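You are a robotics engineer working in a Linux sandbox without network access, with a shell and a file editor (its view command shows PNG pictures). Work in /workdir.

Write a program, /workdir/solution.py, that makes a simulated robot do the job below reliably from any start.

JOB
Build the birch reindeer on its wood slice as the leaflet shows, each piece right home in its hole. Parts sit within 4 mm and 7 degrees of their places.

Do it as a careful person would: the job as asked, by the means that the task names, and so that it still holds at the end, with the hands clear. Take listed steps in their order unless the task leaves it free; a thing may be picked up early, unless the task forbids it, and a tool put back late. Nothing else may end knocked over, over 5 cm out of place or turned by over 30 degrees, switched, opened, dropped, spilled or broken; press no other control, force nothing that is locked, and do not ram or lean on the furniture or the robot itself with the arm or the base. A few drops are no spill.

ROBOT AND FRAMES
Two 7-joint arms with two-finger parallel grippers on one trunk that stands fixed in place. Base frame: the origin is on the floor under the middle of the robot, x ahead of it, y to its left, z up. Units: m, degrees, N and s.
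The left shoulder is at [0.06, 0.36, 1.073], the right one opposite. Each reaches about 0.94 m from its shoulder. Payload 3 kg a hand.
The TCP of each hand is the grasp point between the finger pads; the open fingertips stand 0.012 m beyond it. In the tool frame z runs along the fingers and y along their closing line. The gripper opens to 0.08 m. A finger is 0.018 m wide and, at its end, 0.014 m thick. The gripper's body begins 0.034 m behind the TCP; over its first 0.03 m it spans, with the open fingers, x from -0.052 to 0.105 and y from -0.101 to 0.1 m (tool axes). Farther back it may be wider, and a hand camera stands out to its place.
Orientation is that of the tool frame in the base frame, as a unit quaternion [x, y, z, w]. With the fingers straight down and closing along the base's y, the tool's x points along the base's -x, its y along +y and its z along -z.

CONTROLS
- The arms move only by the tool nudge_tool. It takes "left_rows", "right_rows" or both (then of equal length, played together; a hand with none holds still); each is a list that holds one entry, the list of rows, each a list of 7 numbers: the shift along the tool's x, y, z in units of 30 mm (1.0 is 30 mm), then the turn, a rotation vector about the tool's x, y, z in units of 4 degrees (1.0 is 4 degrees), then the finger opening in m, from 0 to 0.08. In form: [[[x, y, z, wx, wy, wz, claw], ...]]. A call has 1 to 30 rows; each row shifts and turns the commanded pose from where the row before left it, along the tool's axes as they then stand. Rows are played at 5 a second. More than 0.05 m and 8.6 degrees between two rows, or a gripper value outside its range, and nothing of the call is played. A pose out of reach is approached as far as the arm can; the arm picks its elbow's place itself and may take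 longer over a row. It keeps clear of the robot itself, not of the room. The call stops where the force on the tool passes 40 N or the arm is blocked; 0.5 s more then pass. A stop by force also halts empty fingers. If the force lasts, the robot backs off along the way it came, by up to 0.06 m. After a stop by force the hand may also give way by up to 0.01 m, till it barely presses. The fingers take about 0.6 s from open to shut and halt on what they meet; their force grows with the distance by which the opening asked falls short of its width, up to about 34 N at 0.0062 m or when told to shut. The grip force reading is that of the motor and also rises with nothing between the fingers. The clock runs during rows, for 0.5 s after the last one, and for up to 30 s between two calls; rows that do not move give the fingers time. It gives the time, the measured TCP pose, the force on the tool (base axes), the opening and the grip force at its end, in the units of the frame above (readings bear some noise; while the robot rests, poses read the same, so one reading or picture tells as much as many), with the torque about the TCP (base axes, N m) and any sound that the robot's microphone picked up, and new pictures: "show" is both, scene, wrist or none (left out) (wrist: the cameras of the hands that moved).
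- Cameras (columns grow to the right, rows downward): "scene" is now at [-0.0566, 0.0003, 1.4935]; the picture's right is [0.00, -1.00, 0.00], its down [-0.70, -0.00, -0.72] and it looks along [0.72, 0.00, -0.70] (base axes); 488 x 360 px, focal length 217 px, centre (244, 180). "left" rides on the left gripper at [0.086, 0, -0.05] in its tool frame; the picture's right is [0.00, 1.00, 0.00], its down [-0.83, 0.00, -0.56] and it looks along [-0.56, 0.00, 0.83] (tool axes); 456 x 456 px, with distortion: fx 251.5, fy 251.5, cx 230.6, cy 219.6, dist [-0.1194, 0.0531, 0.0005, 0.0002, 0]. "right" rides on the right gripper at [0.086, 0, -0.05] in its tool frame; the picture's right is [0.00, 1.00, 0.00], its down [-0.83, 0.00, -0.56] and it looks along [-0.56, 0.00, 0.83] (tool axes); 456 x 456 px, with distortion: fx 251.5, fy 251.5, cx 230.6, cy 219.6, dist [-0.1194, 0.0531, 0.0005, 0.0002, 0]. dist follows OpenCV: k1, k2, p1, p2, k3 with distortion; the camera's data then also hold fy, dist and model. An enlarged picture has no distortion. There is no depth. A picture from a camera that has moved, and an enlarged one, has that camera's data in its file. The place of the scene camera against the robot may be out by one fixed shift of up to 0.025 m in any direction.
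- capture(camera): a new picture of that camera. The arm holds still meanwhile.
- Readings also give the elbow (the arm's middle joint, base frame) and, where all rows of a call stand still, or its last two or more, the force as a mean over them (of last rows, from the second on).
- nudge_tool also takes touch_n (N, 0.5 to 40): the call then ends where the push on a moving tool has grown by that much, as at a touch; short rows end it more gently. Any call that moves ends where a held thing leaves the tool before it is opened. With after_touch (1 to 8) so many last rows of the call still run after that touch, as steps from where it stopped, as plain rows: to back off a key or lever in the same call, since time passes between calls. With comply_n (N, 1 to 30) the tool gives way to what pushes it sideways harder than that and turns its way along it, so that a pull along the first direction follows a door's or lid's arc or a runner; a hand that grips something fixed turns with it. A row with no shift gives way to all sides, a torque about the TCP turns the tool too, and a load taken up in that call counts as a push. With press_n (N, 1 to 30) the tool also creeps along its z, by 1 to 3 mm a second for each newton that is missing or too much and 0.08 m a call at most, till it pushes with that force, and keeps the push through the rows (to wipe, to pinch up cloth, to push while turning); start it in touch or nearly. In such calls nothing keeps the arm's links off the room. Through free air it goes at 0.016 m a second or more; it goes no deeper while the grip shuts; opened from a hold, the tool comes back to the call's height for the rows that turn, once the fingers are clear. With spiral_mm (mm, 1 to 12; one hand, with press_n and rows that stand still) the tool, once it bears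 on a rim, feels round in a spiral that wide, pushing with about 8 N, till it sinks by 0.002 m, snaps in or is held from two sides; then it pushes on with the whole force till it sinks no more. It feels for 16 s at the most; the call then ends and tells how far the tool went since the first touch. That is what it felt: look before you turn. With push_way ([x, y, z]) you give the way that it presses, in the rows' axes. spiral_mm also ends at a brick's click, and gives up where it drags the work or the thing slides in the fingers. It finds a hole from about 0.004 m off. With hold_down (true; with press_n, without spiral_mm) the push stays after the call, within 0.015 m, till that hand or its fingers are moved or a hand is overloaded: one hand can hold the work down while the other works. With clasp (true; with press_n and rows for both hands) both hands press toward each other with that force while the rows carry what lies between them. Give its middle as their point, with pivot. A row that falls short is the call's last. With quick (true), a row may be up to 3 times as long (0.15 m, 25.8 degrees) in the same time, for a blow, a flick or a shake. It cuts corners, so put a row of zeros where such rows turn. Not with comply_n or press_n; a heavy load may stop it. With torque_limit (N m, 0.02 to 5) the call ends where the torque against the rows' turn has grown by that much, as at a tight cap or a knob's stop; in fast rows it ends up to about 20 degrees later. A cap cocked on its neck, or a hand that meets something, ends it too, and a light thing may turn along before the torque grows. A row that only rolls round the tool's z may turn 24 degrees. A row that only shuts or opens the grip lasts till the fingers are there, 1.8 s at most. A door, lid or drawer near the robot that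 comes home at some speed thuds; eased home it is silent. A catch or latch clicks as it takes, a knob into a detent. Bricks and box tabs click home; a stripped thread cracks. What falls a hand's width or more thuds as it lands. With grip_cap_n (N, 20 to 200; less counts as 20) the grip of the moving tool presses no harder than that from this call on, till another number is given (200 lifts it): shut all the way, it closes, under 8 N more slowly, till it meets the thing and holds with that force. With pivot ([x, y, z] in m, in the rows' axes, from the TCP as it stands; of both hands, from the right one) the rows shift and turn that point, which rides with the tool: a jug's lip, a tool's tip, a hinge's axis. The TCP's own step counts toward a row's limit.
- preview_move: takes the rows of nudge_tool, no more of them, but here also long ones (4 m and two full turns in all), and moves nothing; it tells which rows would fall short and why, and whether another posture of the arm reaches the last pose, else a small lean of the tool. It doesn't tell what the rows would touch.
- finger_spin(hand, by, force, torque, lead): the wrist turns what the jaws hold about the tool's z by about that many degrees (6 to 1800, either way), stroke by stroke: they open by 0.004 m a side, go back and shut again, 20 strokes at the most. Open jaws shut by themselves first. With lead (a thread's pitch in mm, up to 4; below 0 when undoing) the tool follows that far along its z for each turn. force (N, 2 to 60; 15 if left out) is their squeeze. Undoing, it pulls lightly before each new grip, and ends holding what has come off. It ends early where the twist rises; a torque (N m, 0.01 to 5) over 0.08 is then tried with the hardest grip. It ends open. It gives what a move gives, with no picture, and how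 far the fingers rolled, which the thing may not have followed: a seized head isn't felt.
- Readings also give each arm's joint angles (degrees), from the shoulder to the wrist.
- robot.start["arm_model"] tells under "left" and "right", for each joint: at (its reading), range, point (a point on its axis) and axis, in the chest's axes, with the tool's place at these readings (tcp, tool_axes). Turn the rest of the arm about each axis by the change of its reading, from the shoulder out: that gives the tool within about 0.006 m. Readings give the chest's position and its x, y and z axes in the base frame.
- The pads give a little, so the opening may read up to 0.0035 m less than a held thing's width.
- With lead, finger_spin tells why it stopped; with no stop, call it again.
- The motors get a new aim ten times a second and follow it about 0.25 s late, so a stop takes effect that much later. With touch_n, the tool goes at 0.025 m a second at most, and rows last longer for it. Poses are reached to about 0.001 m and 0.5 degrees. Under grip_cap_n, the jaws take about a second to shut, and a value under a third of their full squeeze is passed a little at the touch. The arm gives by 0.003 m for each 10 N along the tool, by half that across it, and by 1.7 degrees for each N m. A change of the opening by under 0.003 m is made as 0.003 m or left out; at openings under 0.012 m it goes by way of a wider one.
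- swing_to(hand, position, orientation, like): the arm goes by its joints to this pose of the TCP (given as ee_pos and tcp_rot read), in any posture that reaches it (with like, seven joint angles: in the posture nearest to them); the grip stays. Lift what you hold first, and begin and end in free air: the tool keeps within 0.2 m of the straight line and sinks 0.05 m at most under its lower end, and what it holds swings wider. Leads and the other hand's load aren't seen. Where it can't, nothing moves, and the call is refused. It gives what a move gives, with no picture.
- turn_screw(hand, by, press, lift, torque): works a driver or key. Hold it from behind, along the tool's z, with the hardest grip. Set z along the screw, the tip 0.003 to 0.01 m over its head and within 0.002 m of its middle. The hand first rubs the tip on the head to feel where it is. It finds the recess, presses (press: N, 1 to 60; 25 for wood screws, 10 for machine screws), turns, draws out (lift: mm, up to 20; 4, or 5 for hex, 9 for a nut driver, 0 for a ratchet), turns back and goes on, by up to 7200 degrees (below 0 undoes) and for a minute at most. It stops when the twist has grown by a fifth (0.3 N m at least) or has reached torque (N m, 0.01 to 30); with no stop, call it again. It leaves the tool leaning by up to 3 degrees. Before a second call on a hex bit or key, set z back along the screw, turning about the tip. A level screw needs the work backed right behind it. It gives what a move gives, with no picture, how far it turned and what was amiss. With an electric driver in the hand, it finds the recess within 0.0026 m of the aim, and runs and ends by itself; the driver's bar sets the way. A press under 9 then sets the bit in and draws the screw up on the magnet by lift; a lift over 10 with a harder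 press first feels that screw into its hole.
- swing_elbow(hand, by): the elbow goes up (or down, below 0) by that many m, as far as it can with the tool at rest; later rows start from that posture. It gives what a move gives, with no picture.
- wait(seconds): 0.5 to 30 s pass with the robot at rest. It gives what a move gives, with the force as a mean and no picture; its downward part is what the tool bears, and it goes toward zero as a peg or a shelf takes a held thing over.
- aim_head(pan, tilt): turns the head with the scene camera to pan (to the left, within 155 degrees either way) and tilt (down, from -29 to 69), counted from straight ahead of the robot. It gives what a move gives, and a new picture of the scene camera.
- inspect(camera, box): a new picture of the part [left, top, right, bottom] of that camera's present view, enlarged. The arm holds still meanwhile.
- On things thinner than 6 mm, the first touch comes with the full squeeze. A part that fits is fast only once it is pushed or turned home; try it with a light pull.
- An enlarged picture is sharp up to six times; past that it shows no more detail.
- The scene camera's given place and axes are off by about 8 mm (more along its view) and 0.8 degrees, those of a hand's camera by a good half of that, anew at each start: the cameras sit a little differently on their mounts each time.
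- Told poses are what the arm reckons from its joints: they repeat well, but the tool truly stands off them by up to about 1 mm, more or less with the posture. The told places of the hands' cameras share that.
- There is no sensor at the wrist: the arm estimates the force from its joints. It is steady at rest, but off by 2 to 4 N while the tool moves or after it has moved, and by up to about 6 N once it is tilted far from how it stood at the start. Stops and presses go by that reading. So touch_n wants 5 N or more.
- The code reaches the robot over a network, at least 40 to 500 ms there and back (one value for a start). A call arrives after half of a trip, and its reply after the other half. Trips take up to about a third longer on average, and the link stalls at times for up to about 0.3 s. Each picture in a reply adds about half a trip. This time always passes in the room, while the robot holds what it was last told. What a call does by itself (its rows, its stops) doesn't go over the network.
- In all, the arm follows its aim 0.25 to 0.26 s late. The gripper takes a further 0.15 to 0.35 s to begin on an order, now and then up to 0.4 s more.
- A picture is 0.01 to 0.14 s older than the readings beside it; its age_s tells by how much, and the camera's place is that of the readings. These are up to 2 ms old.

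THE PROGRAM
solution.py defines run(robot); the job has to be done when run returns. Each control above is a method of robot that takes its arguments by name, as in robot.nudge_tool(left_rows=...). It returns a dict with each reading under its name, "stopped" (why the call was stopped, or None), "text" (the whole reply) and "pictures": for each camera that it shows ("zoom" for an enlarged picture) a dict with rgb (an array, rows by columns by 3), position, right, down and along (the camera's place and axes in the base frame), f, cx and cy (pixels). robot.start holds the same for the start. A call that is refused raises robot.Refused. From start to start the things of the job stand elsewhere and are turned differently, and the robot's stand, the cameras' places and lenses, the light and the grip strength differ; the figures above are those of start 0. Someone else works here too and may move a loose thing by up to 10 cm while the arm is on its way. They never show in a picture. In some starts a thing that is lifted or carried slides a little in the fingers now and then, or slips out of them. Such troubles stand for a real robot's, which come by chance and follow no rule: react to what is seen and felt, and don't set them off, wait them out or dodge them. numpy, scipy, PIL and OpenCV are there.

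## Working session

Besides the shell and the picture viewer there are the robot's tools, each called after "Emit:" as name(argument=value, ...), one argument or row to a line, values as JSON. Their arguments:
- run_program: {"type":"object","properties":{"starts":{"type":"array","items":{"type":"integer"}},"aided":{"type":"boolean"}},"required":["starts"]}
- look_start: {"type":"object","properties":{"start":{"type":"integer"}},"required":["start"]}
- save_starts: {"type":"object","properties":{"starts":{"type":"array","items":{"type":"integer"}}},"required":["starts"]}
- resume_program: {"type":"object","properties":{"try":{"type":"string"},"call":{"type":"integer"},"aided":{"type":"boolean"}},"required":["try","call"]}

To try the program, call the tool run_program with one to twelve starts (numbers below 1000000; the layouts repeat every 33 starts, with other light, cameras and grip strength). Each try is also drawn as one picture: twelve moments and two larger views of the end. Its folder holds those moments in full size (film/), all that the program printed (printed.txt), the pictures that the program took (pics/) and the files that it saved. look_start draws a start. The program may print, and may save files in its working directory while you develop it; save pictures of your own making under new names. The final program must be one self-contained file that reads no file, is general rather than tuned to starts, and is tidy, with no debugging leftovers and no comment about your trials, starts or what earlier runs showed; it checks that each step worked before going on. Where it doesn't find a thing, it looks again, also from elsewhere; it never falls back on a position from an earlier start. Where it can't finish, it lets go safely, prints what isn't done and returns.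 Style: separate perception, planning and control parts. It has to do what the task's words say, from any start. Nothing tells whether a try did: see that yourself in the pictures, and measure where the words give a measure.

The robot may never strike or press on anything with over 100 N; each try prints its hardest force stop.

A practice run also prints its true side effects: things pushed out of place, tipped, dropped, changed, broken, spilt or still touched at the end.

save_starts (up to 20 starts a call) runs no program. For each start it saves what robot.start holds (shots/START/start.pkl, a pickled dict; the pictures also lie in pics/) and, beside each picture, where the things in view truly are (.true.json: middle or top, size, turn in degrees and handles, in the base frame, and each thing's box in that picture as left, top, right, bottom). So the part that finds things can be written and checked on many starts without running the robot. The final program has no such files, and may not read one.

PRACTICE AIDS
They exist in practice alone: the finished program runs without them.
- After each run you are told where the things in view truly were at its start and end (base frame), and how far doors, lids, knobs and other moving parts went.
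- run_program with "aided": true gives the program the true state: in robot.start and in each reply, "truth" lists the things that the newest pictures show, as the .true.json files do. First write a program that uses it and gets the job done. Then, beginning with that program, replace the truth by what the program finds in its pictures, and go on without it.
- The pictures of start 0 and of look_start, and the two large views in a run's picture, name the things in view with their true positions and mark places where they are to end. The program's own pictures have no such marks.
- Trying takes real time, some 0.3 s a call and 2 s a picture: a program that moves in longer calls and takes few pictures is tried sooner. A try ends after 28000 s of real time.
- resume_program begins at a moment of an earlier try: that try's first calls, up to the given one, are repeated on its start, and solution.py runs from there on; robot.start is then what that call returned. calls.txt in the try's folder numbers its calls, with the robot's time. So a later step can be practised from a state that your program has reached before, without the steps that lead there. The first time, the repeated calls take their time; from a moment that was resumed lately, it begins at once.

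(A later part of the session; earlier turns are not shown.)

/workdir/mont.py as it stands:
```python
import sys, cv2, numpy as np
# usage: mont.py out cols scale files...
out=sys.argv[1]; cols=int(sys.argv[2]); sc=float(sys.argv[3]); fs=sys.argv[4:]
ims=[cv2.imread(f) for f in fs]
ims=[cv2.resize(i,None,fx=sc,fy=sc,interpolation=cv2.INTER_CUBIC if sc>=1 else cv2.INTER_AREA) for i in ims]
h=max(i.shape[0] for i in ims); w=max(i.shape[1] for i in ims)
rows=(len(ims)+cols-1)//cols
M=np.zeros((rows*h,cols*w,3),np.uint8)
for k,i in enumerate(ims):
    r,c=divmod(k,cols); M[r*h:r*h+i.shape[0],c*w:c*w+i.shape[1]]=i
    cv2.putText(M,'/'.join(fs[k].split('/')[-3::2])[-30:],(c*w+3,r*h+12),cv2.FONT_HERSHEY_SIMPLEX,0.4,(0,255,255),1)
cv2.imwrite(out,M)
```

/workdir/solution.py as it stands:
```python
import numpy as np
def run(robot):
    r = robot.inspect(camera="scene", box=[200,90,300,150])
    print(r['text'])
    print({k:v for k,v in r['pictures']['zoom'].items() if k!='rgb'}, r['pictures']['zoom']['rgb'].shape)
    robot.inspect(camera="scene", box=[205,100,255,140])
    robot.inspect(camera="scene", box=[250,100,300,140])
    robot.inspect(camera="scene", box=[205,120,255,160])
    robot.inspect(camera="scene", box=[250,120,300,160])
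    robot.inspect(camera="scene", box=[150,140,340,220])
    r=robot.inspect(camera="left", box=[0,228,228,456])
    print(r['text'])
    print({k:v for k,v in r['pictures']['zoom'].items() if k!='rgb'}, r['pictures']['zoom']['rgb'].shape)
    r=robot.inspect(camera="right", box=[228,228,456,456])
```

View /workdir/pics/m.png

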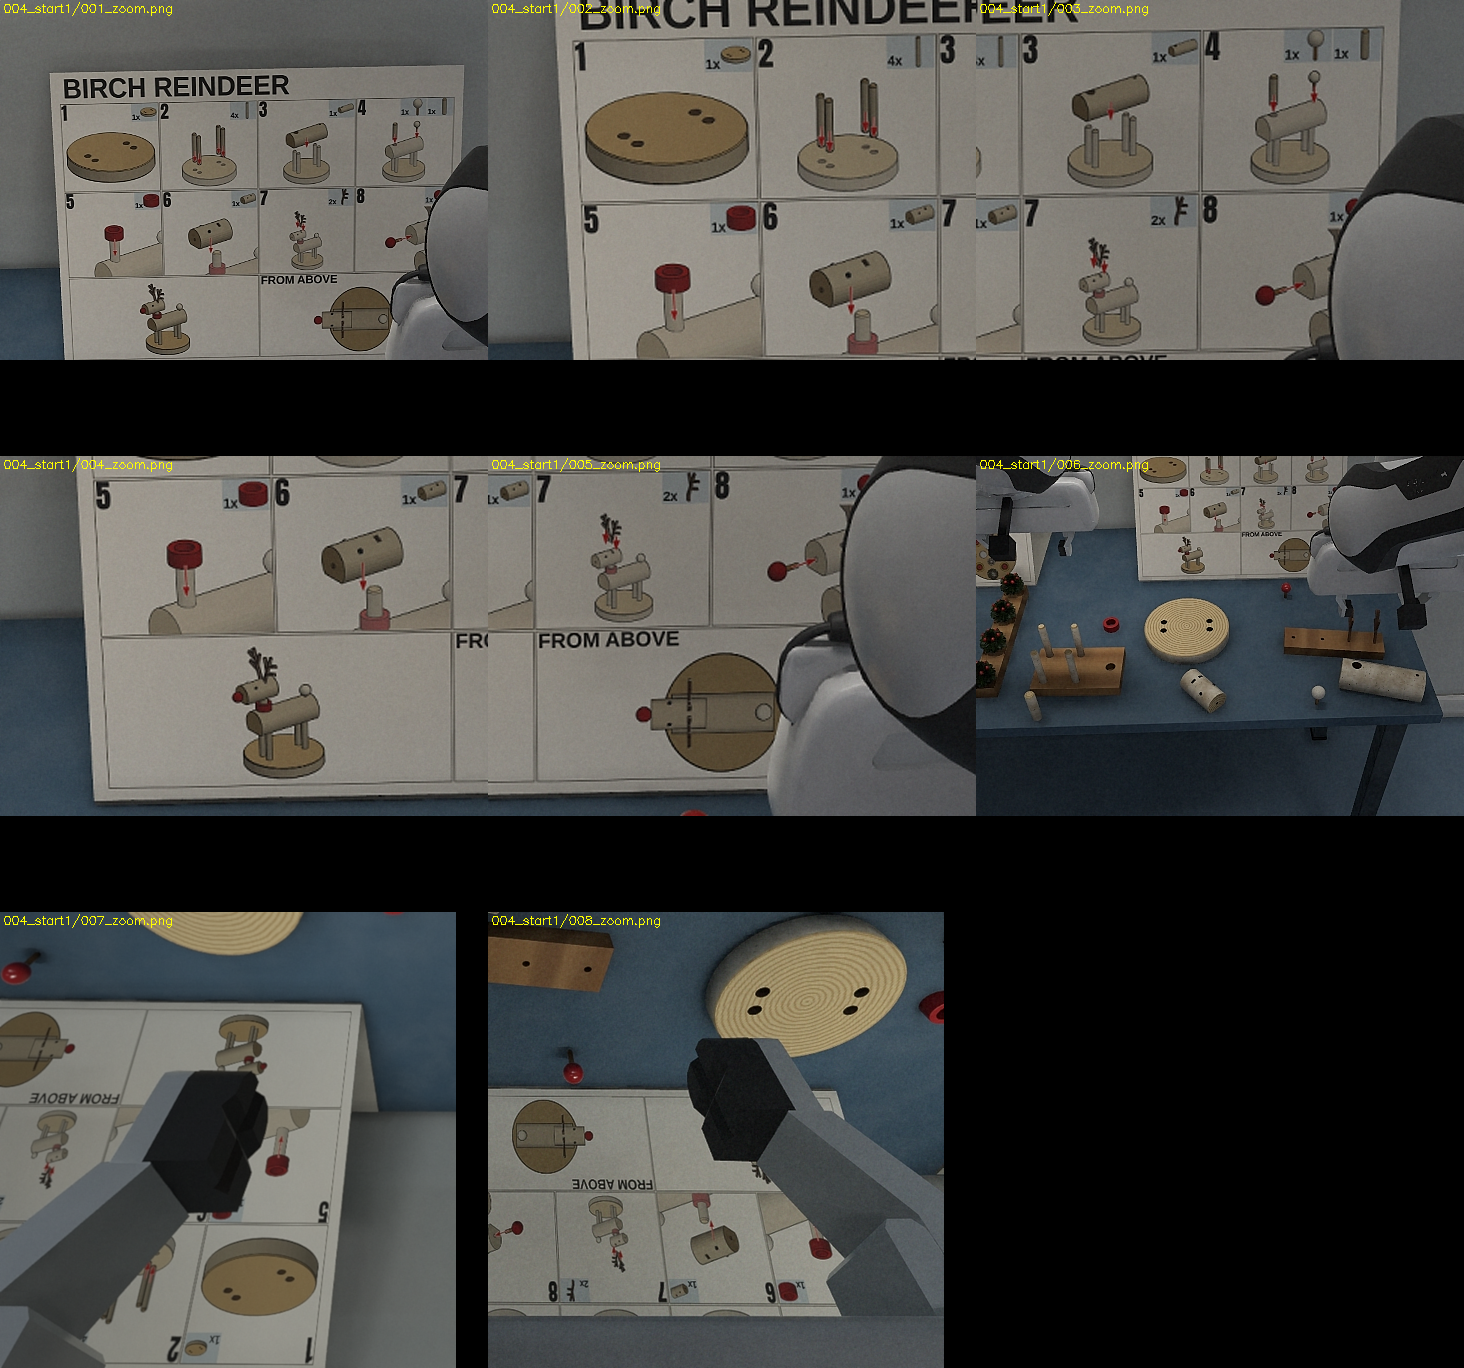

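View /workdir/runs/004_start1/film.png

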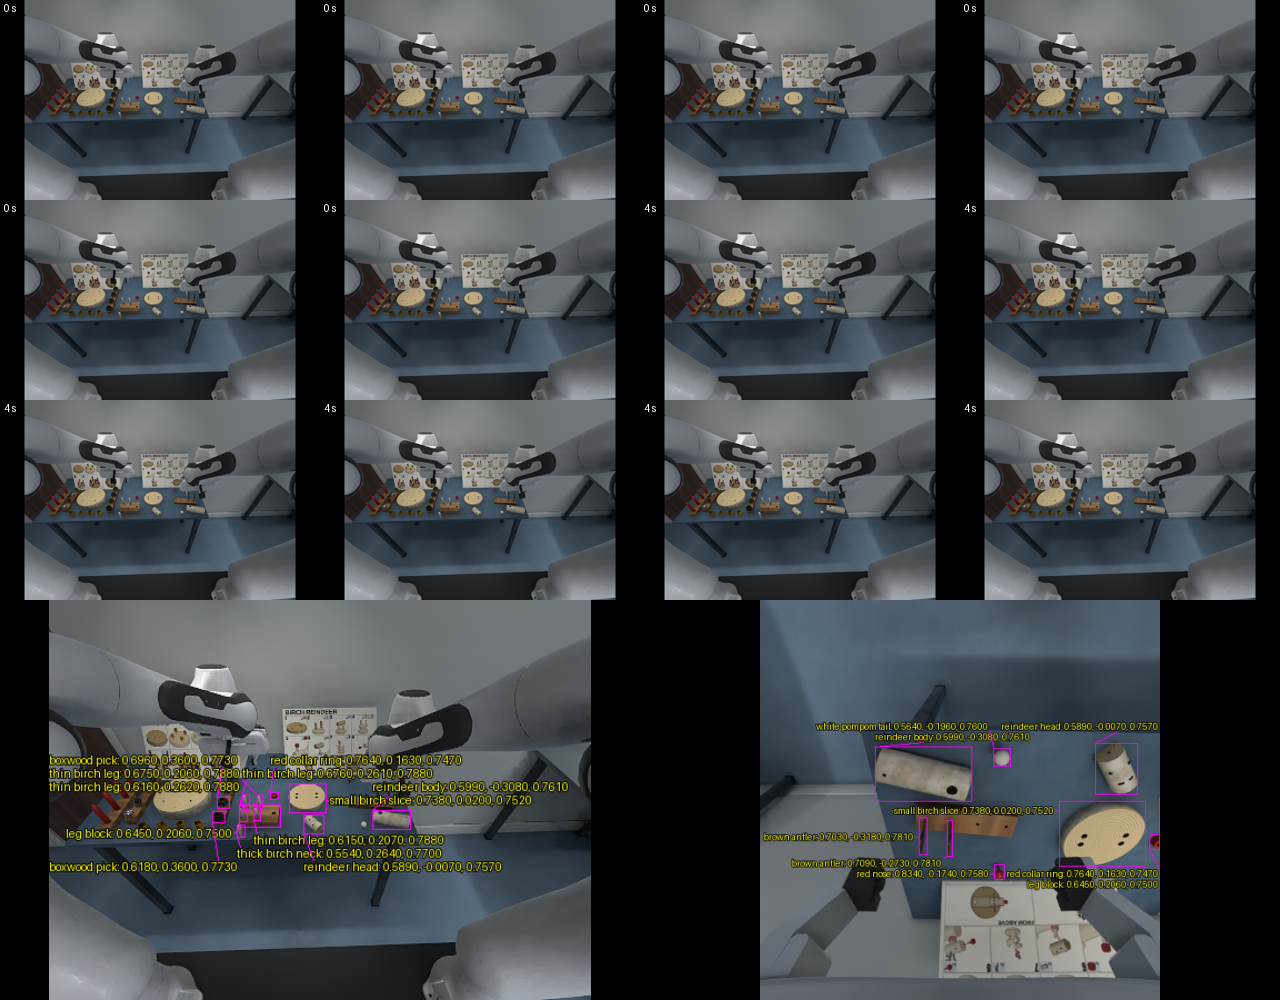

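```bash
cd /workdir; cat > lay.py <<'EOF'
import json,glob,collections,numpy as np,pickle
def truth(s):
    out={}
    for c in ('scene','right','left'):
        for t in json.load(open(f'shots/{s}/pics/000_{c}.true.json'))['things']:
            out[(t['name'],tuple(t['centre']))]=t
    return list(out.values())
if __name__=='__main__':
    by=collections.defaultdict(list)
    for s in range(33):
        for t in truth(s): by[t['name']].append((s,t))
    for n,l in by.items():
        c=np.array([t['centre'] for s,t in l]); sz=np.array([t['size'] for s,t in l]); 
        print(n,len(l),'min',c.min(0),'max',c.max(0),'size',sz.min(0),sz.max(0),'tilt',max(t['tilt'] for s,t in l), 'z', np.array([t['foot_top_z'] for s,t in l]).min(0), np.array([t['foot_top_z'] for s,t in l]).max(0))
    for n in ['small birch slice','reindeer body','reindeer head','leg block','antler block']:
        print(n,[ (s,round(t['centre'][0],2),round(t['centre'][1],2),int(t['yaw'])) for s,t in by[n]])
    print(set(k for n,l in by.items() for s,t in l for k in t))
EOF
python3 lay.py
cat > plotlay.py <<'EOF'
from lay import *
import cv2
S=420
tiles=[]
for s in range(33):
    im=np.full((200,400,3),255,np.uint8)
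    def px(x,y): return (int(200-y*S*0.95),int(200-(x-0.48)*S*0.95))
    for t in truth(s):
        a=np.radians(t['yaw']); c=np.array(t['centre'][:2]); u=np.array([np.cos(a),np.sin(a)]); v=np.array([-u[1],u[0]])
        l,w=t['size'][:2]
        col={'red nose':(0,0,255),'red collar ring':(255,0,255),'white pompom tail':(255,200,0),'thick birch neck':(0,160,0),'reindeer head':(255,0,0),'reindeer body':(0,120,200)}.get(t['name'],(0,0,0))
        P=np.array([px(*(c+i*l/2*u+j*w/2*v)) for i,j in((1,1),(1,-1),(-1,-1),(-1,1))])
        if 'slice' in t['name']: cv2.circle(im,px(*c),int(l/2*S*.95),col,1)
        else: cv2.polylines(im,[P],True,col,1)
        if l>0.07: cv2.line(im,px(*c),px(*(c+u*l/2)),col,1)
    cv2.putText(im,str(s),(2,12),0,0.5,(0,0,0)); cv2.rectangle(im,(0,0),(399,199),(128,128,128))
    tiles.append(im)
while len(tiles)%4: tiles.append(tiles[0]*0)
cv2.imwrite('pics/lay.png',np.vstack([np.hstack(tiles[i:i+4]) for i in range(0,len(tiles),4)]))
EOF
python3 plotlay.py
```

```text
small birch slice 33 min [ 0.678 -0.087  0.752] max [0.835 0.167 0.752] size [0.156 0.156 0.024] [0.156 0.156 0.024] tilt 0 z [0.74  0.764] [0.74  0.764]
thin birch leg 128 min [0.577 0.115 0.788] max [0.877 0.491 0.788] size [0.012 0.012 0.085] [0.012 0.012 0.085] tilt 0 z [0.746 0.831] [0.746 0.831]
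reindeer body 33 min [ 0.572 -0.308  0.761] max [ 0.853 -0.021  0.761] size [0.135 0.051 0.043] [0.135 0.051 0.043] tilt 0 z [0.74  0.783] [0.74  0.783]
thick birch neck 33 min [ 0.554 -0.024  0.77 ] max [0.879 0.45  0.77 ] size [0.016 0.016 0.06 ] [0.016 0.016 0.06 ] tilt 0 z [0.74 0.8 ] [0.74 0.8 ]
red collar ring 33 min [ 0.545 -0.064  0.747] max [0.889 0.359 0.747] size [0.03  0.03  0.014] [0.03  0.03  0.014] tilt 0 z [0.74  0.754] [0.74  0.754]
reindeer head 33 min [ 0.579 -0.144  0.757] max [0.839 0.354 0.757] size [0.072 0.039 0.034] [0.072 0.039 0.034] tilt 0 z [0.74  0.774] [0.74  0.774]
brown antler 66 min [ 0.677 -0.352  0.781] max [ 0.875 -0.081  0.781] size [0.042 0.004 0.072] [0.042 0.004 0.072] tilt 1 z [0.744 0.817] [0.744 0.817]
red nose 33 min [ 0.577 -0.345  0.758] max [0.903 0.257 0.758] size [0.02  0.02  0.036] [0.02  0.02  0.036] tilt 0 z [0.74  0.777] [0.74  0.777]
white pompom tail 33 min [ 0.546 -0.357  0.76 ] max [0.859 0.302 0.76 ] size [0.022 0.022 0.041] [0.022 0.022 0.041] tilt 0 z [0.74  0.781] [0.74  0.781]
antler block 25 min [ 0.655 -0.282  0.75 ] max [ 0.856 -0.056  0.75 ] size [0.05  0.176 0.02 ] [0.05  0.176 0.02 ] tilt 0 z [0.74 0.76] [0.74 0.76]
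leg block 27 min [0.607 0.118 0.75 ] max [0.784 0.415 0.75 ] size [0.15  0.095 0.02 ] [0.15  0.095 0.02 ] tilt 0 z [0.74 0.76] [0.74 0.76]
boxwood pick 41 min [0.618 0.36  0.773] max [0.746 0.56  0.773] size [0.044 0.042 0.055] [0.044 0.042 0.055] tilt 0 z [0.746 0.801] [0.746 0.801]
brass candle cup 8 min [0.647 0.485 0.756] max [0.647 0.775 0.756] size [0.04  0.04  0.032] [0.04  0.04  0.032] tilt 0 z [0.74  0.772] [0.74  0.772]
silver ball pick 1 min [0.695 0.762 0.773] max [0.695 0.762 0.773] size [0.032 0.032 0.055] [0.032 0.032 0.055] tilt 0 z [0.746 0.801] [0.746 0.801]
tall red candle 1 min [0.67  0.84  0.801] max [0.67  0.84  0.801] size [0.022 0.021 0.11 ] [0.022 0.021 0.11 ] tilt 0 z [0.746 0.856] [0.746 0.856]
small birch slice [(0, 0.75, 0.07, 105), (1, 0.74, 0.02, -90), (2, 0.72, 0.08, -90), (3, 0.72, 0.12, 175), (4, 0.76, 0.12, -90), (5, 0.78, 0.07, 48), (6, 0.73, -0.03, -89), (7, 0.79, 0.04, 81), (8, 0.76, -0.03, 83), (9, 0.83, 0.17, 176), (10, 0.72, 0.09, -100), (11, 0.75, -0.04, -93), (12, 0.75, 0.04, 172), (13, 0.79, 0.09, -82), (14, 0.73, 0.01, 77), (15, 0.76, 0.09, -14), (16, 0.81, 0.14, 83), (17, 0.77, 0.05, 159), (18, 0.73, -0.07, -84), (19, 0.73, 0.08, -89), (20, 0.68, 0.02, -94), (21, 0.72, 0.07, -87), (22, 0.75, 0.1, 107), (23, 0.68, 0.07, -91), (24, 0.72, -0.04, -172), (25, 0.77, -0.02, 90), (26, 0.74, -0.09, -89), (27, 0.81, 0.0, -90), (28, 0.78, 0.07, 88), (29, 0.8, 0.12, -164), (30, 0.72, 0.04, -88), (31, 0.74, -0.08, -94), (32, 0.74, -0.03, -87)]
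reindeer body [(0, 0.6, -0.18, 91), (1, 0.6, -0.31, -106), (2, 0.58, -0.13, 92), (3, 0.59, -0.09, 90), (4, 0.62, -0.02, -89), (5, 0.64, -0.15, -109), (6, 0.63, -0.25, -91), (7, 0.66, -0.17, -81), (8, 0.59, -0.2, 117), (9, 0.66, -0.09, -97), (10, 0.6, -0.1, 82), (11, 0.59, -0.31, -85), (12, 0.63, -0.19, -90), (13, 0.62, -0.16, -85), (14, 0.6, -0.22, -89), (15, 0.61, -0.13, -85), (16, 0.85, -0.08, 104), (17, 0.59, -0.23, -83), (18, 0.62, -0.27, -93), (19, 0.58, -0.14, -89), (20, 0.6, -0.2, -75), (21, 0.61, -0.11, -96), (22, 0.6, -0.18, -109), (23, 0.58, -0.12, -89), (24, 0.6, -0.23, -90), (25, 0.6, -0.24, -89), (26, 0.57, -0.23, -96), (27, 0.68, -0.27, 79), (28, 0.66, -0.26, -86), (29, 0.65, -0.14, -107), (30, 0.6, -0.18, 94), (31, 0.8, -0.25, 70), (32, 0.61, -0.23, -101)]
reindeer head [(0, 0.79, -0.14, -11), (1, 0.59, -0.01, 40), (2, 0.64, 0.23, -36), (3, 0.58, 0.04, -90), (4, 0.82, 0.24, 23), (5, 0.81, 0.27, 89), (6, 0.84, 0.14, 27), (7, 0.64, 0.03, -22), (8, 0.6, 0.09, 83), (9, 0.69, 0.1, -109), (10, 0.76, 0.35, 71), (11, 0.6, -0.13, -91), (12, 0.61, 0.02, 89), (13, 0.64, 0.05, 116), (14, 0.6, 0.02, -88), (15, 0.59, 0.13, -75), (16, 0.82, 0.3, 61), (17, 0.62, 0.05, -62), (18, 0.59, -0.07, -89), (19, 0.59, 0.12, -111), (20, 0.66, 0.17, 83), (21, 0.75, 0.25, -95), (22, 0.63, -0.04, -176), (23, 0.79, 0.3, 167), (24, 0.79, 0.15, 78), (25, 0.59, -0.09, -85), (26, 0.61, -0.09, 88), (27, 0.68, -0.12, -34), (28, 0.65, 0.01, -51), (29, 0.64, 0.12, 153), (30, 0.75, 0.23, 7), (31, 0.59, 0.06, -120), (32, 0.6, -0.06, -137)]
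leg block [(0, 0.78, 0.33, -104), (1, 0.65, 0.21, -91), (2, 0.71, 0.38, -81), (3, 0.73, 0.39, -110), (6, 0.69, 0.27, -79), (7, 0.7, 0.32, -95), (8, 0.69, 0.26, -68), (9, 0.7, 0.41, -124), (10, 0.66, 0.35, -89), (12, 0.73, 0.32, -70), (13, 0.78, 0.38, -75), (14, 0.62, 0.26, -97), (15, 0.61, 0.38, -94), (16, 0.67, 0.41, -88), (17, 0.66, 0.26, -88), (18, 0.63, 0.22, -74), (19, 0.64, 0.29, -68), (21, 0.65, 0.34, -90), (22, 0.65, 0.29, -90), (23, 0.65, 0.37, -95), (24, 0.64, 0.18, -94), (26, 0.61, 0.12, -96), (27, 0.75, 0.28, -59), (29, 0.68, 0.34, -108), (30, 0.65, 0.29, -90), (31, 0.66, 0.21, -97), (32, 0.67, 0.28, -106)]
antler block [(0, 0.68, -0.19, -9), (2, 0.72, -0.12, -5), (3, 0.7, -0.13, 7), (4, 0.8, -0.09, -23), (5, 0.74, -0.15, -4), (7, 0.74, -0.17, 0), (10, 0.72, -0.13, -13), (11, 0.75, -0.25, -14), (12, 0.73, -0.19, 3), (13, 0.75, -0.11, -12), (14, 0.69, -0.22, -2), (15, 0.7, -0.11, -13), (16, 0.75, -0.06, 7), (18, 0.71, -0.27, 2), (19, 0.7, -0.11, -23), (20, 0.73, -0.17, -8), (21, 0.69, -0.14, 3), (22, 0.69, -0.17, 0), (23, 0.68, -0.12, -6), (25, 0.68, -0.26, -4), (27, 0.78, -0.22, -3), (28, 0.86, -0.24, 1), (29, 0.74, -0.12, 0), (31, 0.66, -0.28, 9), (32, 0.72, -0.22, 2)]
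{'name', 'centre', 'yaw', 'box', 'size', 'foot_top_z', 'tilt'}
```

View /workdir/pics/lay.png

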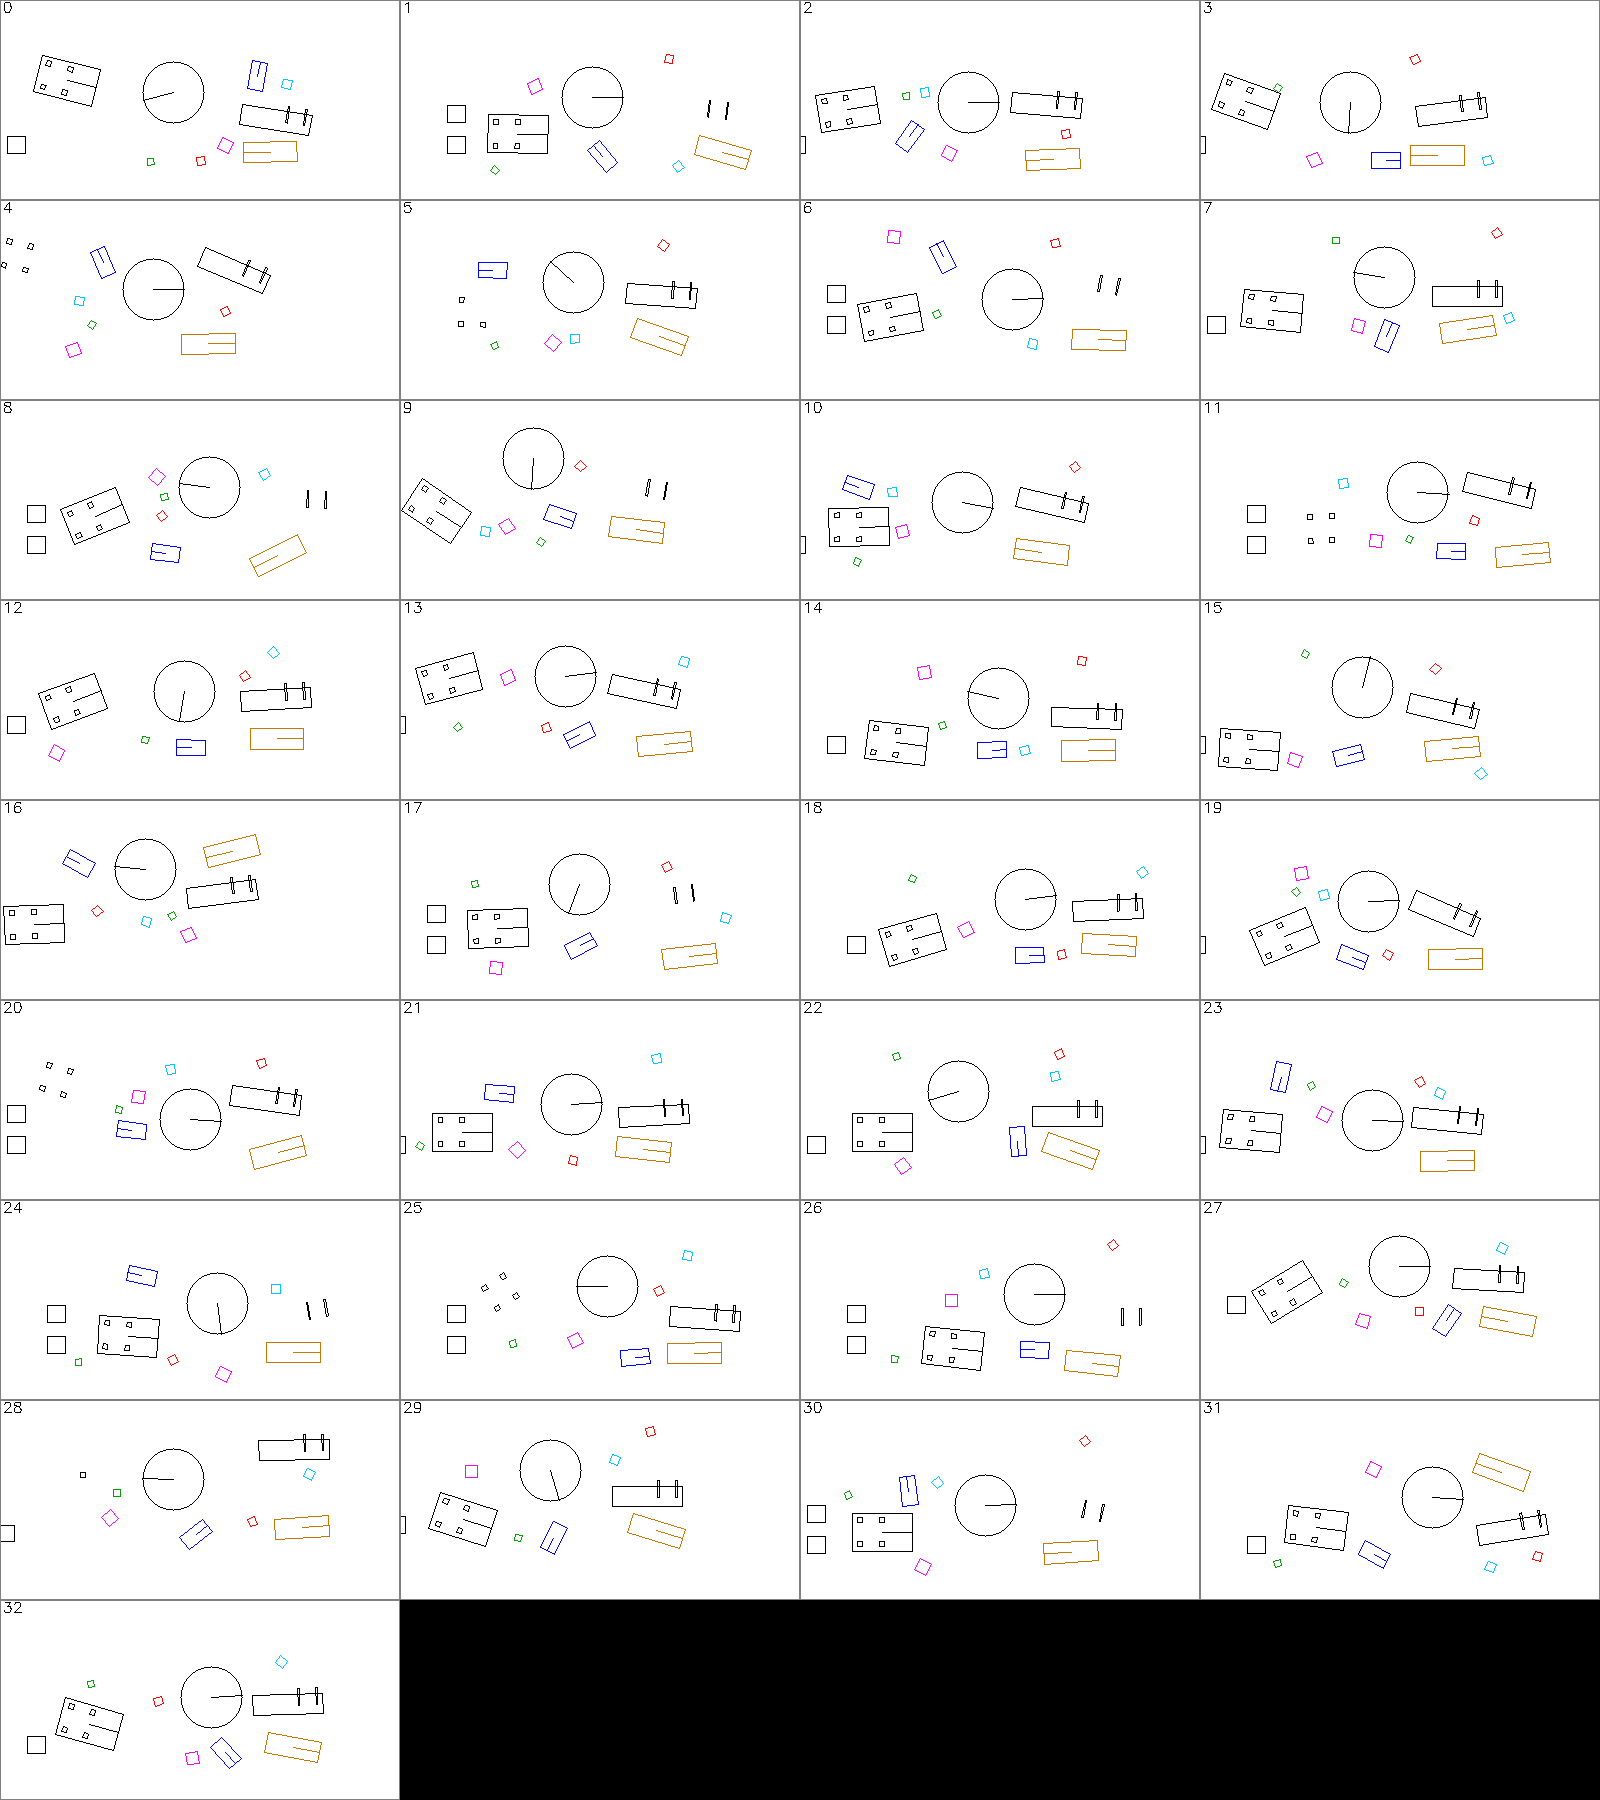

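```bash
mkdir -p /workdir/dev; cd /workdir; cat > dev/lib0.py <<'EOF'
import numpy as np, cv2, pickle, time
from scipy.spatial.transform import Rotation as Rot
np.set_printoptions(precision=4, suppress=True, linewidth=150)
DOWN = np.diag([-1.0, 1.0, -1.0])
def rz(d): return Rot.from_euler('z', d, degrees=True).as_matrix()
def ry(d): return Rot.from_euler('y', d, degrees=True).as_matrix()
def rx(d): return Rot.from_euler('x', d, degrees=True).as_matrix()
def tool(yaw, pitch=0.0):
    # pitch>0: fingers lean forward (away from camera side)
    return rz(yaw) @ ry(-pitch) @ DOWN
CAM_P = np.array([0.086, 0, -0.05]); CAM_A = np.array([-0.562, 0, 0.827])
class Bot:
    def __init__(s, robot):
        s.robot = robot; s.r = robot.start; s.cmd = {}; s.claw = {}
        s.truth = {}
        for h in ('left', 'right'):
            s.cmd[h] = s.pose(h); s.claw[h] = min(0.08, s.r[h + '_width'])
        s.log = []
        s.note(s.r)
    def note(s, r):
        if 'left_ee_pos' in r or 'right_ee_pos' in r:
            s.r = {**s.r, **r}
        if r.get('truth'):
            t = r['truth']
            s.last_truth = t
        return r
    def pose(s, h):
        return np.array(s.r[h + '_ee_pos']), Rot.from_quat(s.r[h + '_tcp_rot']).as_matrix()
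    def rows(s, h, p, R, step=0.04, turn=8.0, claw=None, start=None):
        p0, R0 = start or s.cmd[h]
        rv = Rot.from_matrix(R0.T @ R).as_rotvec()
        n = int(max(1, np.ceil(np.linalg.norm(p - p0) / step), np.ceil(np.degrees(np.linalg.norm(rv)) / turn)))
        out = []; Rk = R0
        for k in range(n):
            out.append([*(Rk.T @ (p - p0) / n / 0.03), *(np.degrees(rv) / n / 4), s.claw[h] if claw is None else claw])
            Rk = Rk @ Rot.from_rotvec(rv / n).as_matrix()
        return [[float(x) for x in r] for r in out]
    def move(s, h, p, R=None, step=0.04, turn=8.0, claw=None, **kw):
        p = np.array(p, float); R = s.cmd[h][1] if R is None else R
        if claw is not None: s.claw[h] = claw
        rows = s.rows(h, p, R, step, turn)
        while rows:
            r = s.note(s.robot.nudge_tool(**{h + '_rows': [rows[:30]]}, **kw)); rows = rows[30:]
            if r['stopped']:
                print('STOP', r['stopped']); s.cmd[h] = s.pose(h); return r
        s.cmd[h] = (p, R)
        return r
    def still(s, h, n=1, claw=None, **kw):
        if claw is not None: s.claw[h] = claw
        return s.note(s.robot.nudge_tool(**{h + '_rows': [[[0, 0, 0, 0, 0, 0, s.claw[h]]] * n]}, **kw))
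    def view(s, h, target, dist, yaw, pitch):
        R = tool(yaw, pitch)
        p = np.array(target) - R @ (CAM_P + dist * CAM_A)
        return s.move(h, p, R)
    def zoom(s, h, half, c=(230, 220)):
        r = s.note(s.robot.inspect(camera=h, box=[c[0] - half, c[1] - half, c[0] + half, c[1] + half]))
        return r
    def err(s, h):
        p, R = s.pose(h); pc, Rc = s.cmd[h]
        return (p - pc) * 1000, np.degrees(Rot.from_matrix(R @ Rc.T).as_rotvec())
def things(tr, name):
    if isinstance(tr, dict): tr = tr.get('things', tr)
    return [t for t in tr if t['name'] == name]
EOF
cat > dev/e1.py <<'EOF'
def run(robot):
    b = Bot(robot)
    tr = robot.start['truth']
    print(type(tr), str(tr)[:600])
    def C(n, i=0): return np.array(things(tr, n)[i]['centre'])
    b.move('left', [0.5, 0.4, 1.1])
    # leaflet
    b.view('right', [0.93, -0.08, 0.86], 0.3, 0, 30); print(b.r['text']); print(b.err('right'))
    robot.capture(camera='right')
    for c in [(170,170),(290,170),(170,260),(290,260)]:
        b.zoom('right', 70, c)
    for n, half in [('small birch slice', 110), ('reindeer body', 90), ('reindeer head', 55), ('brown antler', 70), ('red nose', 40), ('white pompom tail', 40)]:
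        b.move('right', b.cmd['right'][0] * [1, 1, 0] + [0, 0, 1.0])
        b.view('right', C(n), 0.25, 0, -15); print(n, b.err('right'))
        b.zoom('right', half)
    b.move('right', b.cmd['right'][0] * [1, 1, 0] + [0, 0, 1.0])
    b.view('right', C('brown antler') + [0,0.02,0], 0.28, 80, 15); print(b.err('right'))
    b.zoom('right', 60)
    b.move('right', [0.5, -0.4, 1.1], tool(0))
    for n, half in [('leg block', 100), ('thick birch neck', 45), ('red collar ring', 40)]:
        b.view('left', C(n), 0.27, 0, 0); print(n, b.err('left'))
        b.zoom('left', half)
    b.view('left', C('reindeer head'), 0.25, -70, 10); print(n, b.err('left'))
    b.zoom('left', 50)
    print(b.r['text'], b.r.keys())
EOF
cat dev/lib0.py dev/e1.py > solution.py
```

```text
(no output)
```

Emit:
run_program(
  starts=[1],
  aided=true,
)

```text
start 1: the program ran to its end; ended at 51 s after 37 calls; force stops 0; side effects: none; picture: runs/005_start1/film.png
truly, at the start (base frame, m): small birch slice middle [0.738, 0.02, 0.752], turned -90.0 degrees; thin birch leg middle [0.616, 0.262, 0.788], turned -91.0 degrees; thin birch leg middle [0.676, 0.261, 0.788], turned -91.0 degrees; thin birch leg middle [0.615, 0.207, 0.788], turned -91.0 degrees; thin birch leg middle [0.675, 0.206, 0.788], turned -91.0 degrees; reindeer body middle [0.599, -0.308, 0.761], turned -106.0 degrees; thick birch neck middle [0.554, 0.264, 0.77], turned -40.0 degrees; red collar ring middle [0.764, 0.163, 0.747], turned 22.0 degrees; reindeer head middle [0.589, -0.007, 0.757], turned 40.0 degrees; brown antler middle [0.703, -0.318, 0.781], turned -7.0 degrees; brown antler middle [0.709, -0.273, 0.781], turned -7.0 degrees; red nose middle [0.834, -0.174, 0.758], turned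 -99.0 degrees; white pompom tail middle [0.564, -0.196, 0.76], turned -51.0 degrees; leg block middle [0.645, 0.206, 0.75], turned -91.0 degrees; boxwood pick middle [0.618, 0.36, 0.773], turned -90.0 degrees; boxwood pick middle [0.696, 0.36, 0.773], turned -90.0 degrees
truly, at the end (base frame, m): small birch slice middle [0.738, 0.02, 0.752], turned -90.0 degrees; thin birch leg middle [0.616, 0.262, 0.788], turned -91.0 degrees; thin birch leg middle [0.676, 0.261, 0.788], turned -91.0 degrees; thin birch leg middle [0.615, 0.207, 0.788], turned -91.0 degrees; thin birch leg middle [0.675, 0.206, 0.788], turned -91.0 degrees; reindeer body middle [0.599, -0.308, 0.761], turned -106.0 degrees; thick birch neck middle [0.554, 0.264, 0.77], turned -40.0 degrees; red collar ring middle [0.764, 0.163, 0.747], turned 22.0 degrees; reindeer head middle [0.589, -0.007, 0.757], turned 40.0 degrees; brown antler middle [0.703, -0.318, 0.781], turned -7.0 degrees; brown antler middle [0.709, -0.273, 0.781], turned -7.0 degrees; red nose middle [0.834, -0.174, 0.758], turned -99.0 degrees; white pompom tail middle [0.564, -0.196, 0.76], turned -51.0 degrees; leg block middle [0.645, 0.206, 0.75], turned -91.0 degrees; boxwood pick middle [0.618, 0.36, 0.773], turned -90.0 degrees; boxwood pick middle [0.696, 0.36, 0.773], turned -90.0 degrees
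-0.0002, 1.0732]
chest axes: [[1.0, 0.0001, 0.0], [-0.0001, 1.0, 0.0002], [0.0, -0.0002, 1.0]]
head pan, tilt: [-1.2, 45.3]
(array([-0.0163, -0.1   ,  0.2404]), array([-0.1107, -0.0178, -0.0297]))
small birch slice (array([ 2.1731, -7.4   ,  6.6855]), array([ 0.2571, -3.1799,  0.1973]))
reindeer body (array([  1.9731,  -7.6   , -40.1145]), array([ 0.4545, -3.5218, -0.0598]))
reindeer head (array([  3.0731,  -7.6   , -40.1145]), array([ 0.015 , -3.4078,  0.1136]))
brown antler (array([  0.7731,  -9.4   , -33.7145]), array([ 0.3558, -3.4078,  0.0687]))
red nose (array([-15.9269, -27.4   , -18.3145]), array([ 0.3408, -3.4078, -0.0449]))
white pompom tail (array([-16.2269, -28.    , -45.8145]), array([ 0.2274, -3.978 , -0.0299]))
(array([-17.9708, -27.7414, -37.7042]), array([ 0.1816, -3.7745, -0.0742]))
leg block (array([-0.86, -0.2 , -0.09]), array([0.    , 0.2292, 0.1146]))
thick birch neck (array([-0.56,  0.3 , -0.19]), array([-0.3438, -0.1146,  0.1146]))
red collar ring (array([-0.16,  0.1 , -0.09]), array([0., 0., 0.]))
red collar ring (array([ 0.2665, -0.513 , -0.4048]), array([-0.1375,  0.0114,  0.0298]))
t: 50.5
left_ee_pos: [0.5616, 0.0685, 0.9015]
left_tcp_rot: [0.571, 0.816, -0.051, 0.072]
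left_ft_force: [-0.9, -1.7, 2.0]
left_wrist_torque: [0.05, 0.19, -0.07]
left_width: 0.0799
left_grip_force: 0.1
left_joint angles: [3.7, 18.3, 25.4, 126.5, -1.9, 29.4, -41.0]
left_elbow: [0.2281, 0.3142, 1.3491]
right_ee_pos: [0.4717, -0.4283, 1.0495]
right_tcp_rot: [0.002, 0.999, 0.001, 0.036]
right_ft_force: [-0.5, 2.2, -0.6]
right_wrist_torque: [-0.27, 0.12, -0.24]
right_width: 0.0799
right_grip_force: 0.1
right_joint angles: [-18.2, -23.6, 8.3, 147.3, 5.2, 52.1, -13.3]
right_elbow: [0.0151, -0.3329, 1.395]
left joints allow a turn about the tool's z of: [200.0, -170.0]
chest position: [-0.0002, 0.0, 1.0732]
chest axes: [[1.0, 0.0, 0.0001], [0.0, 1.0, 0.0], [-0.0001, 0.0, 1.0]]
head pan, tilt: [-1.2, 45.3] dict_keys(['stopped', 'text', 't', 'left_ee_pos', 'left_tcp_rot', 'left_ft_force', 'left_wrist_torque', 'left_width', 'left_grip_force', 'left_joint angles', 'left_elbow', 'right_ee_pos', 'right_tcp_rot', 'right_ft_force', 'right_wrist_torque', 'right_width', 'right_grip_force', 'right_joint angles', 'right_elbow', 'chest position', 'chest axes', 'head pan, tilt', 'truth', 'pictures', 'arm_model', "left joints allow a turn about the tool's z of", "right joints allow a turn about the tool's z of", 'right hand out of reach, approached as far as the arm can'])
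```

```bash
cd /workdir; head -c 2500 runs/005_start1/printed.txt; cat runs/005_start1/calls.txt | tr '\n' ';'; ls runs/005_start1/pics/*.png | wc -l; python3 mont.py pics/m.png 4 1 $(ls runs/005_start1/pics/*.png | tail -n +4)
```

```text
<class 'list'> [{'name': 'small birch slice', 'centre': [0.738, 0.02, 0.752], 'size': [0.156, 0.156, 0.024], 'yaw': -90.0, 'tilt': 0, 'foot_top_z': [0.74, 0.764]}, {'name': 'thin birch leg', 'centre': [0.616, 0.262, 0.788], 'size': [0.012, 0.012, 0.085], 'yaw': -91.0, 'tilt': 0, 'foot_top_z': [0.746, 0.831]}, {'name': 'thin birch leg', 'centre': [0.676, 0.261, 0.788], 'size': [0.012, 0.012, 0.085], 'yaw': -91.0, 'tilt': 0, 'foot_top_z': [0.746, 0.831]}, {'name': 'thin birch leg', 'centre': [0.615, 0.207, 0.788], 'size': [0.012, 0.012, 0.085], 'yaw': -91.0, 'tilt': 0, 'foot_top_z': [0.746, 0.831]}, {'name': '
t: 4.5
left_ee_pos: [0.5004, 0.3996, 1.0999]
left_tcp_rot: [0.0, 1.0, -0.002, -0.001]
left_ft_force: [0.1, 0.1, 3.1]
left_wrist_torque: [0.05, 0.11, -0.03]
left_width: 0.0799
left_grip_force: 0.2
left_joint angles: [0.6, -19.6, -5.4, 135.1, -1.7, 64.5, -3.7]
left_elbow: [0.0323, 0.3681, 1.3981]
right_ee_pos: [0.7594, -0.0801, 0.9905]
right_tcp_rot: [0.0, 0.966, -0.001, 0.259]
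right_ft_force: [-1.1, 1.4, 0.8]
right_wrist_torque: [-0.07, -0.11, -0.11]
right_width: 0.0799
right_grip_force: 0.1
right_joint angles: [20.8, 29.8, 1.7, 97.7, -26.9, 26.9, 43.4]
right_elbow: [0.2731, -0.276, 1.306]
right joints allow a turn about the tool's z of: [120.0, -270.0]
chest position: [-0.0001, -0.0002, 1.0732]
chest axes: [[1.0, 0.0001, 0.0], [-0.0001, 1.0, 0.0002], [0.0, -0.0002, 1.0]]
head pan, tilt: [-1.2, 45.3]
(array([-0.0163, -0.1   ,  0.2404]), array([-0.1107, -0.0178, -0.0297]))
small birch slice (array([ 2.1731, -7.4   ,  6.6855]), array([ 0.2571, -3.1799,  0.1973]))
reindeer body (array([  1.9731,  -7.6   , -40.1145]), array([ 0.4545, -3.5218, -0.0598]))
reindeer head (array([  3.0731,  -7.6   , -40.1145]), array([ 0.015 , -3.4078,  0.1136]))
brown antler (array([  0.7731,  -9.4   , -33.7145]), array([ 0.3558, -3.4078,  0.0687]))
red nose (array([-15.9269, -27.4   , -18.3145]), array([ 0.3408, -3.4078, -0.0449]))
white pompom tail (array([-16.2269, -28.    , -45.8145]), array([ 0.2274, -3.978 , -0.0299]))
(array([-17.9708, -27.7414, -37.7042]), array([ 0.1816, -3.7745, -0.0742]))
leg block (array([-0.86, -0.2 , -0.09]), array([0.    , 0.2292, 0.1146]))
thick birch neck (array([-0.56,  0.3 , -0.19]), array([-0.3438, -0.1146,  0.1146]))
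red collar ring (array([-0.16,  0.1 , -0.09]), array([0., 0., 0.]))
red collar ring (array([ 0.2665, -0.513 , -0.4048]), array([-0.1375,  0.0114,  0.0298]))
t: 50.5
left_ee_pos: [0.5616, 0.0685, 0.9015]
left_tcp_rot: [0.571, 0.1 1.9 s nudge_tool;2 4.5 s nudge_tool;3 4.8 s capture;4 5.3 s inspect;5 5.7 s inspect;6 6.1 s inspect;7 6.5 s inspect;8 7.7 s nudge_tool;9 9.9 s nudge_tool;10 10.2 s inspect;11 11.6 s nudge_tool;12 14.7 s nudge_tool;13 15.0 s inspect;14 16.3 s nudge_tool;15 18.8 s nudge_tool;16 19.1 s inspect;17 20.4 s nudge_tool;18 23.0 s nudge_tool;19 23.3 s inspect;20 24.6 s nudge_tool;21 26.8 s nudge_tool;22 27.1 s inspect;23 28.4 s nudge_tool;24 31.2 s nudge_tool;25 31.5 s inspect;26 32.9 s nudge_tool;27 35.9 s nudge_tool;28 36.2 s inspect;29 39.4 s nudge_tool;30 41.6 s nudge_tool;31 41.9 s inspect;32 43.5 s nudge_tool;33 43.8 s inspect;34 46.7 s nudge_tool;35 47.0 s inspect;36 50.5 s nudge_tool;37 51.0 s inspect;19
```

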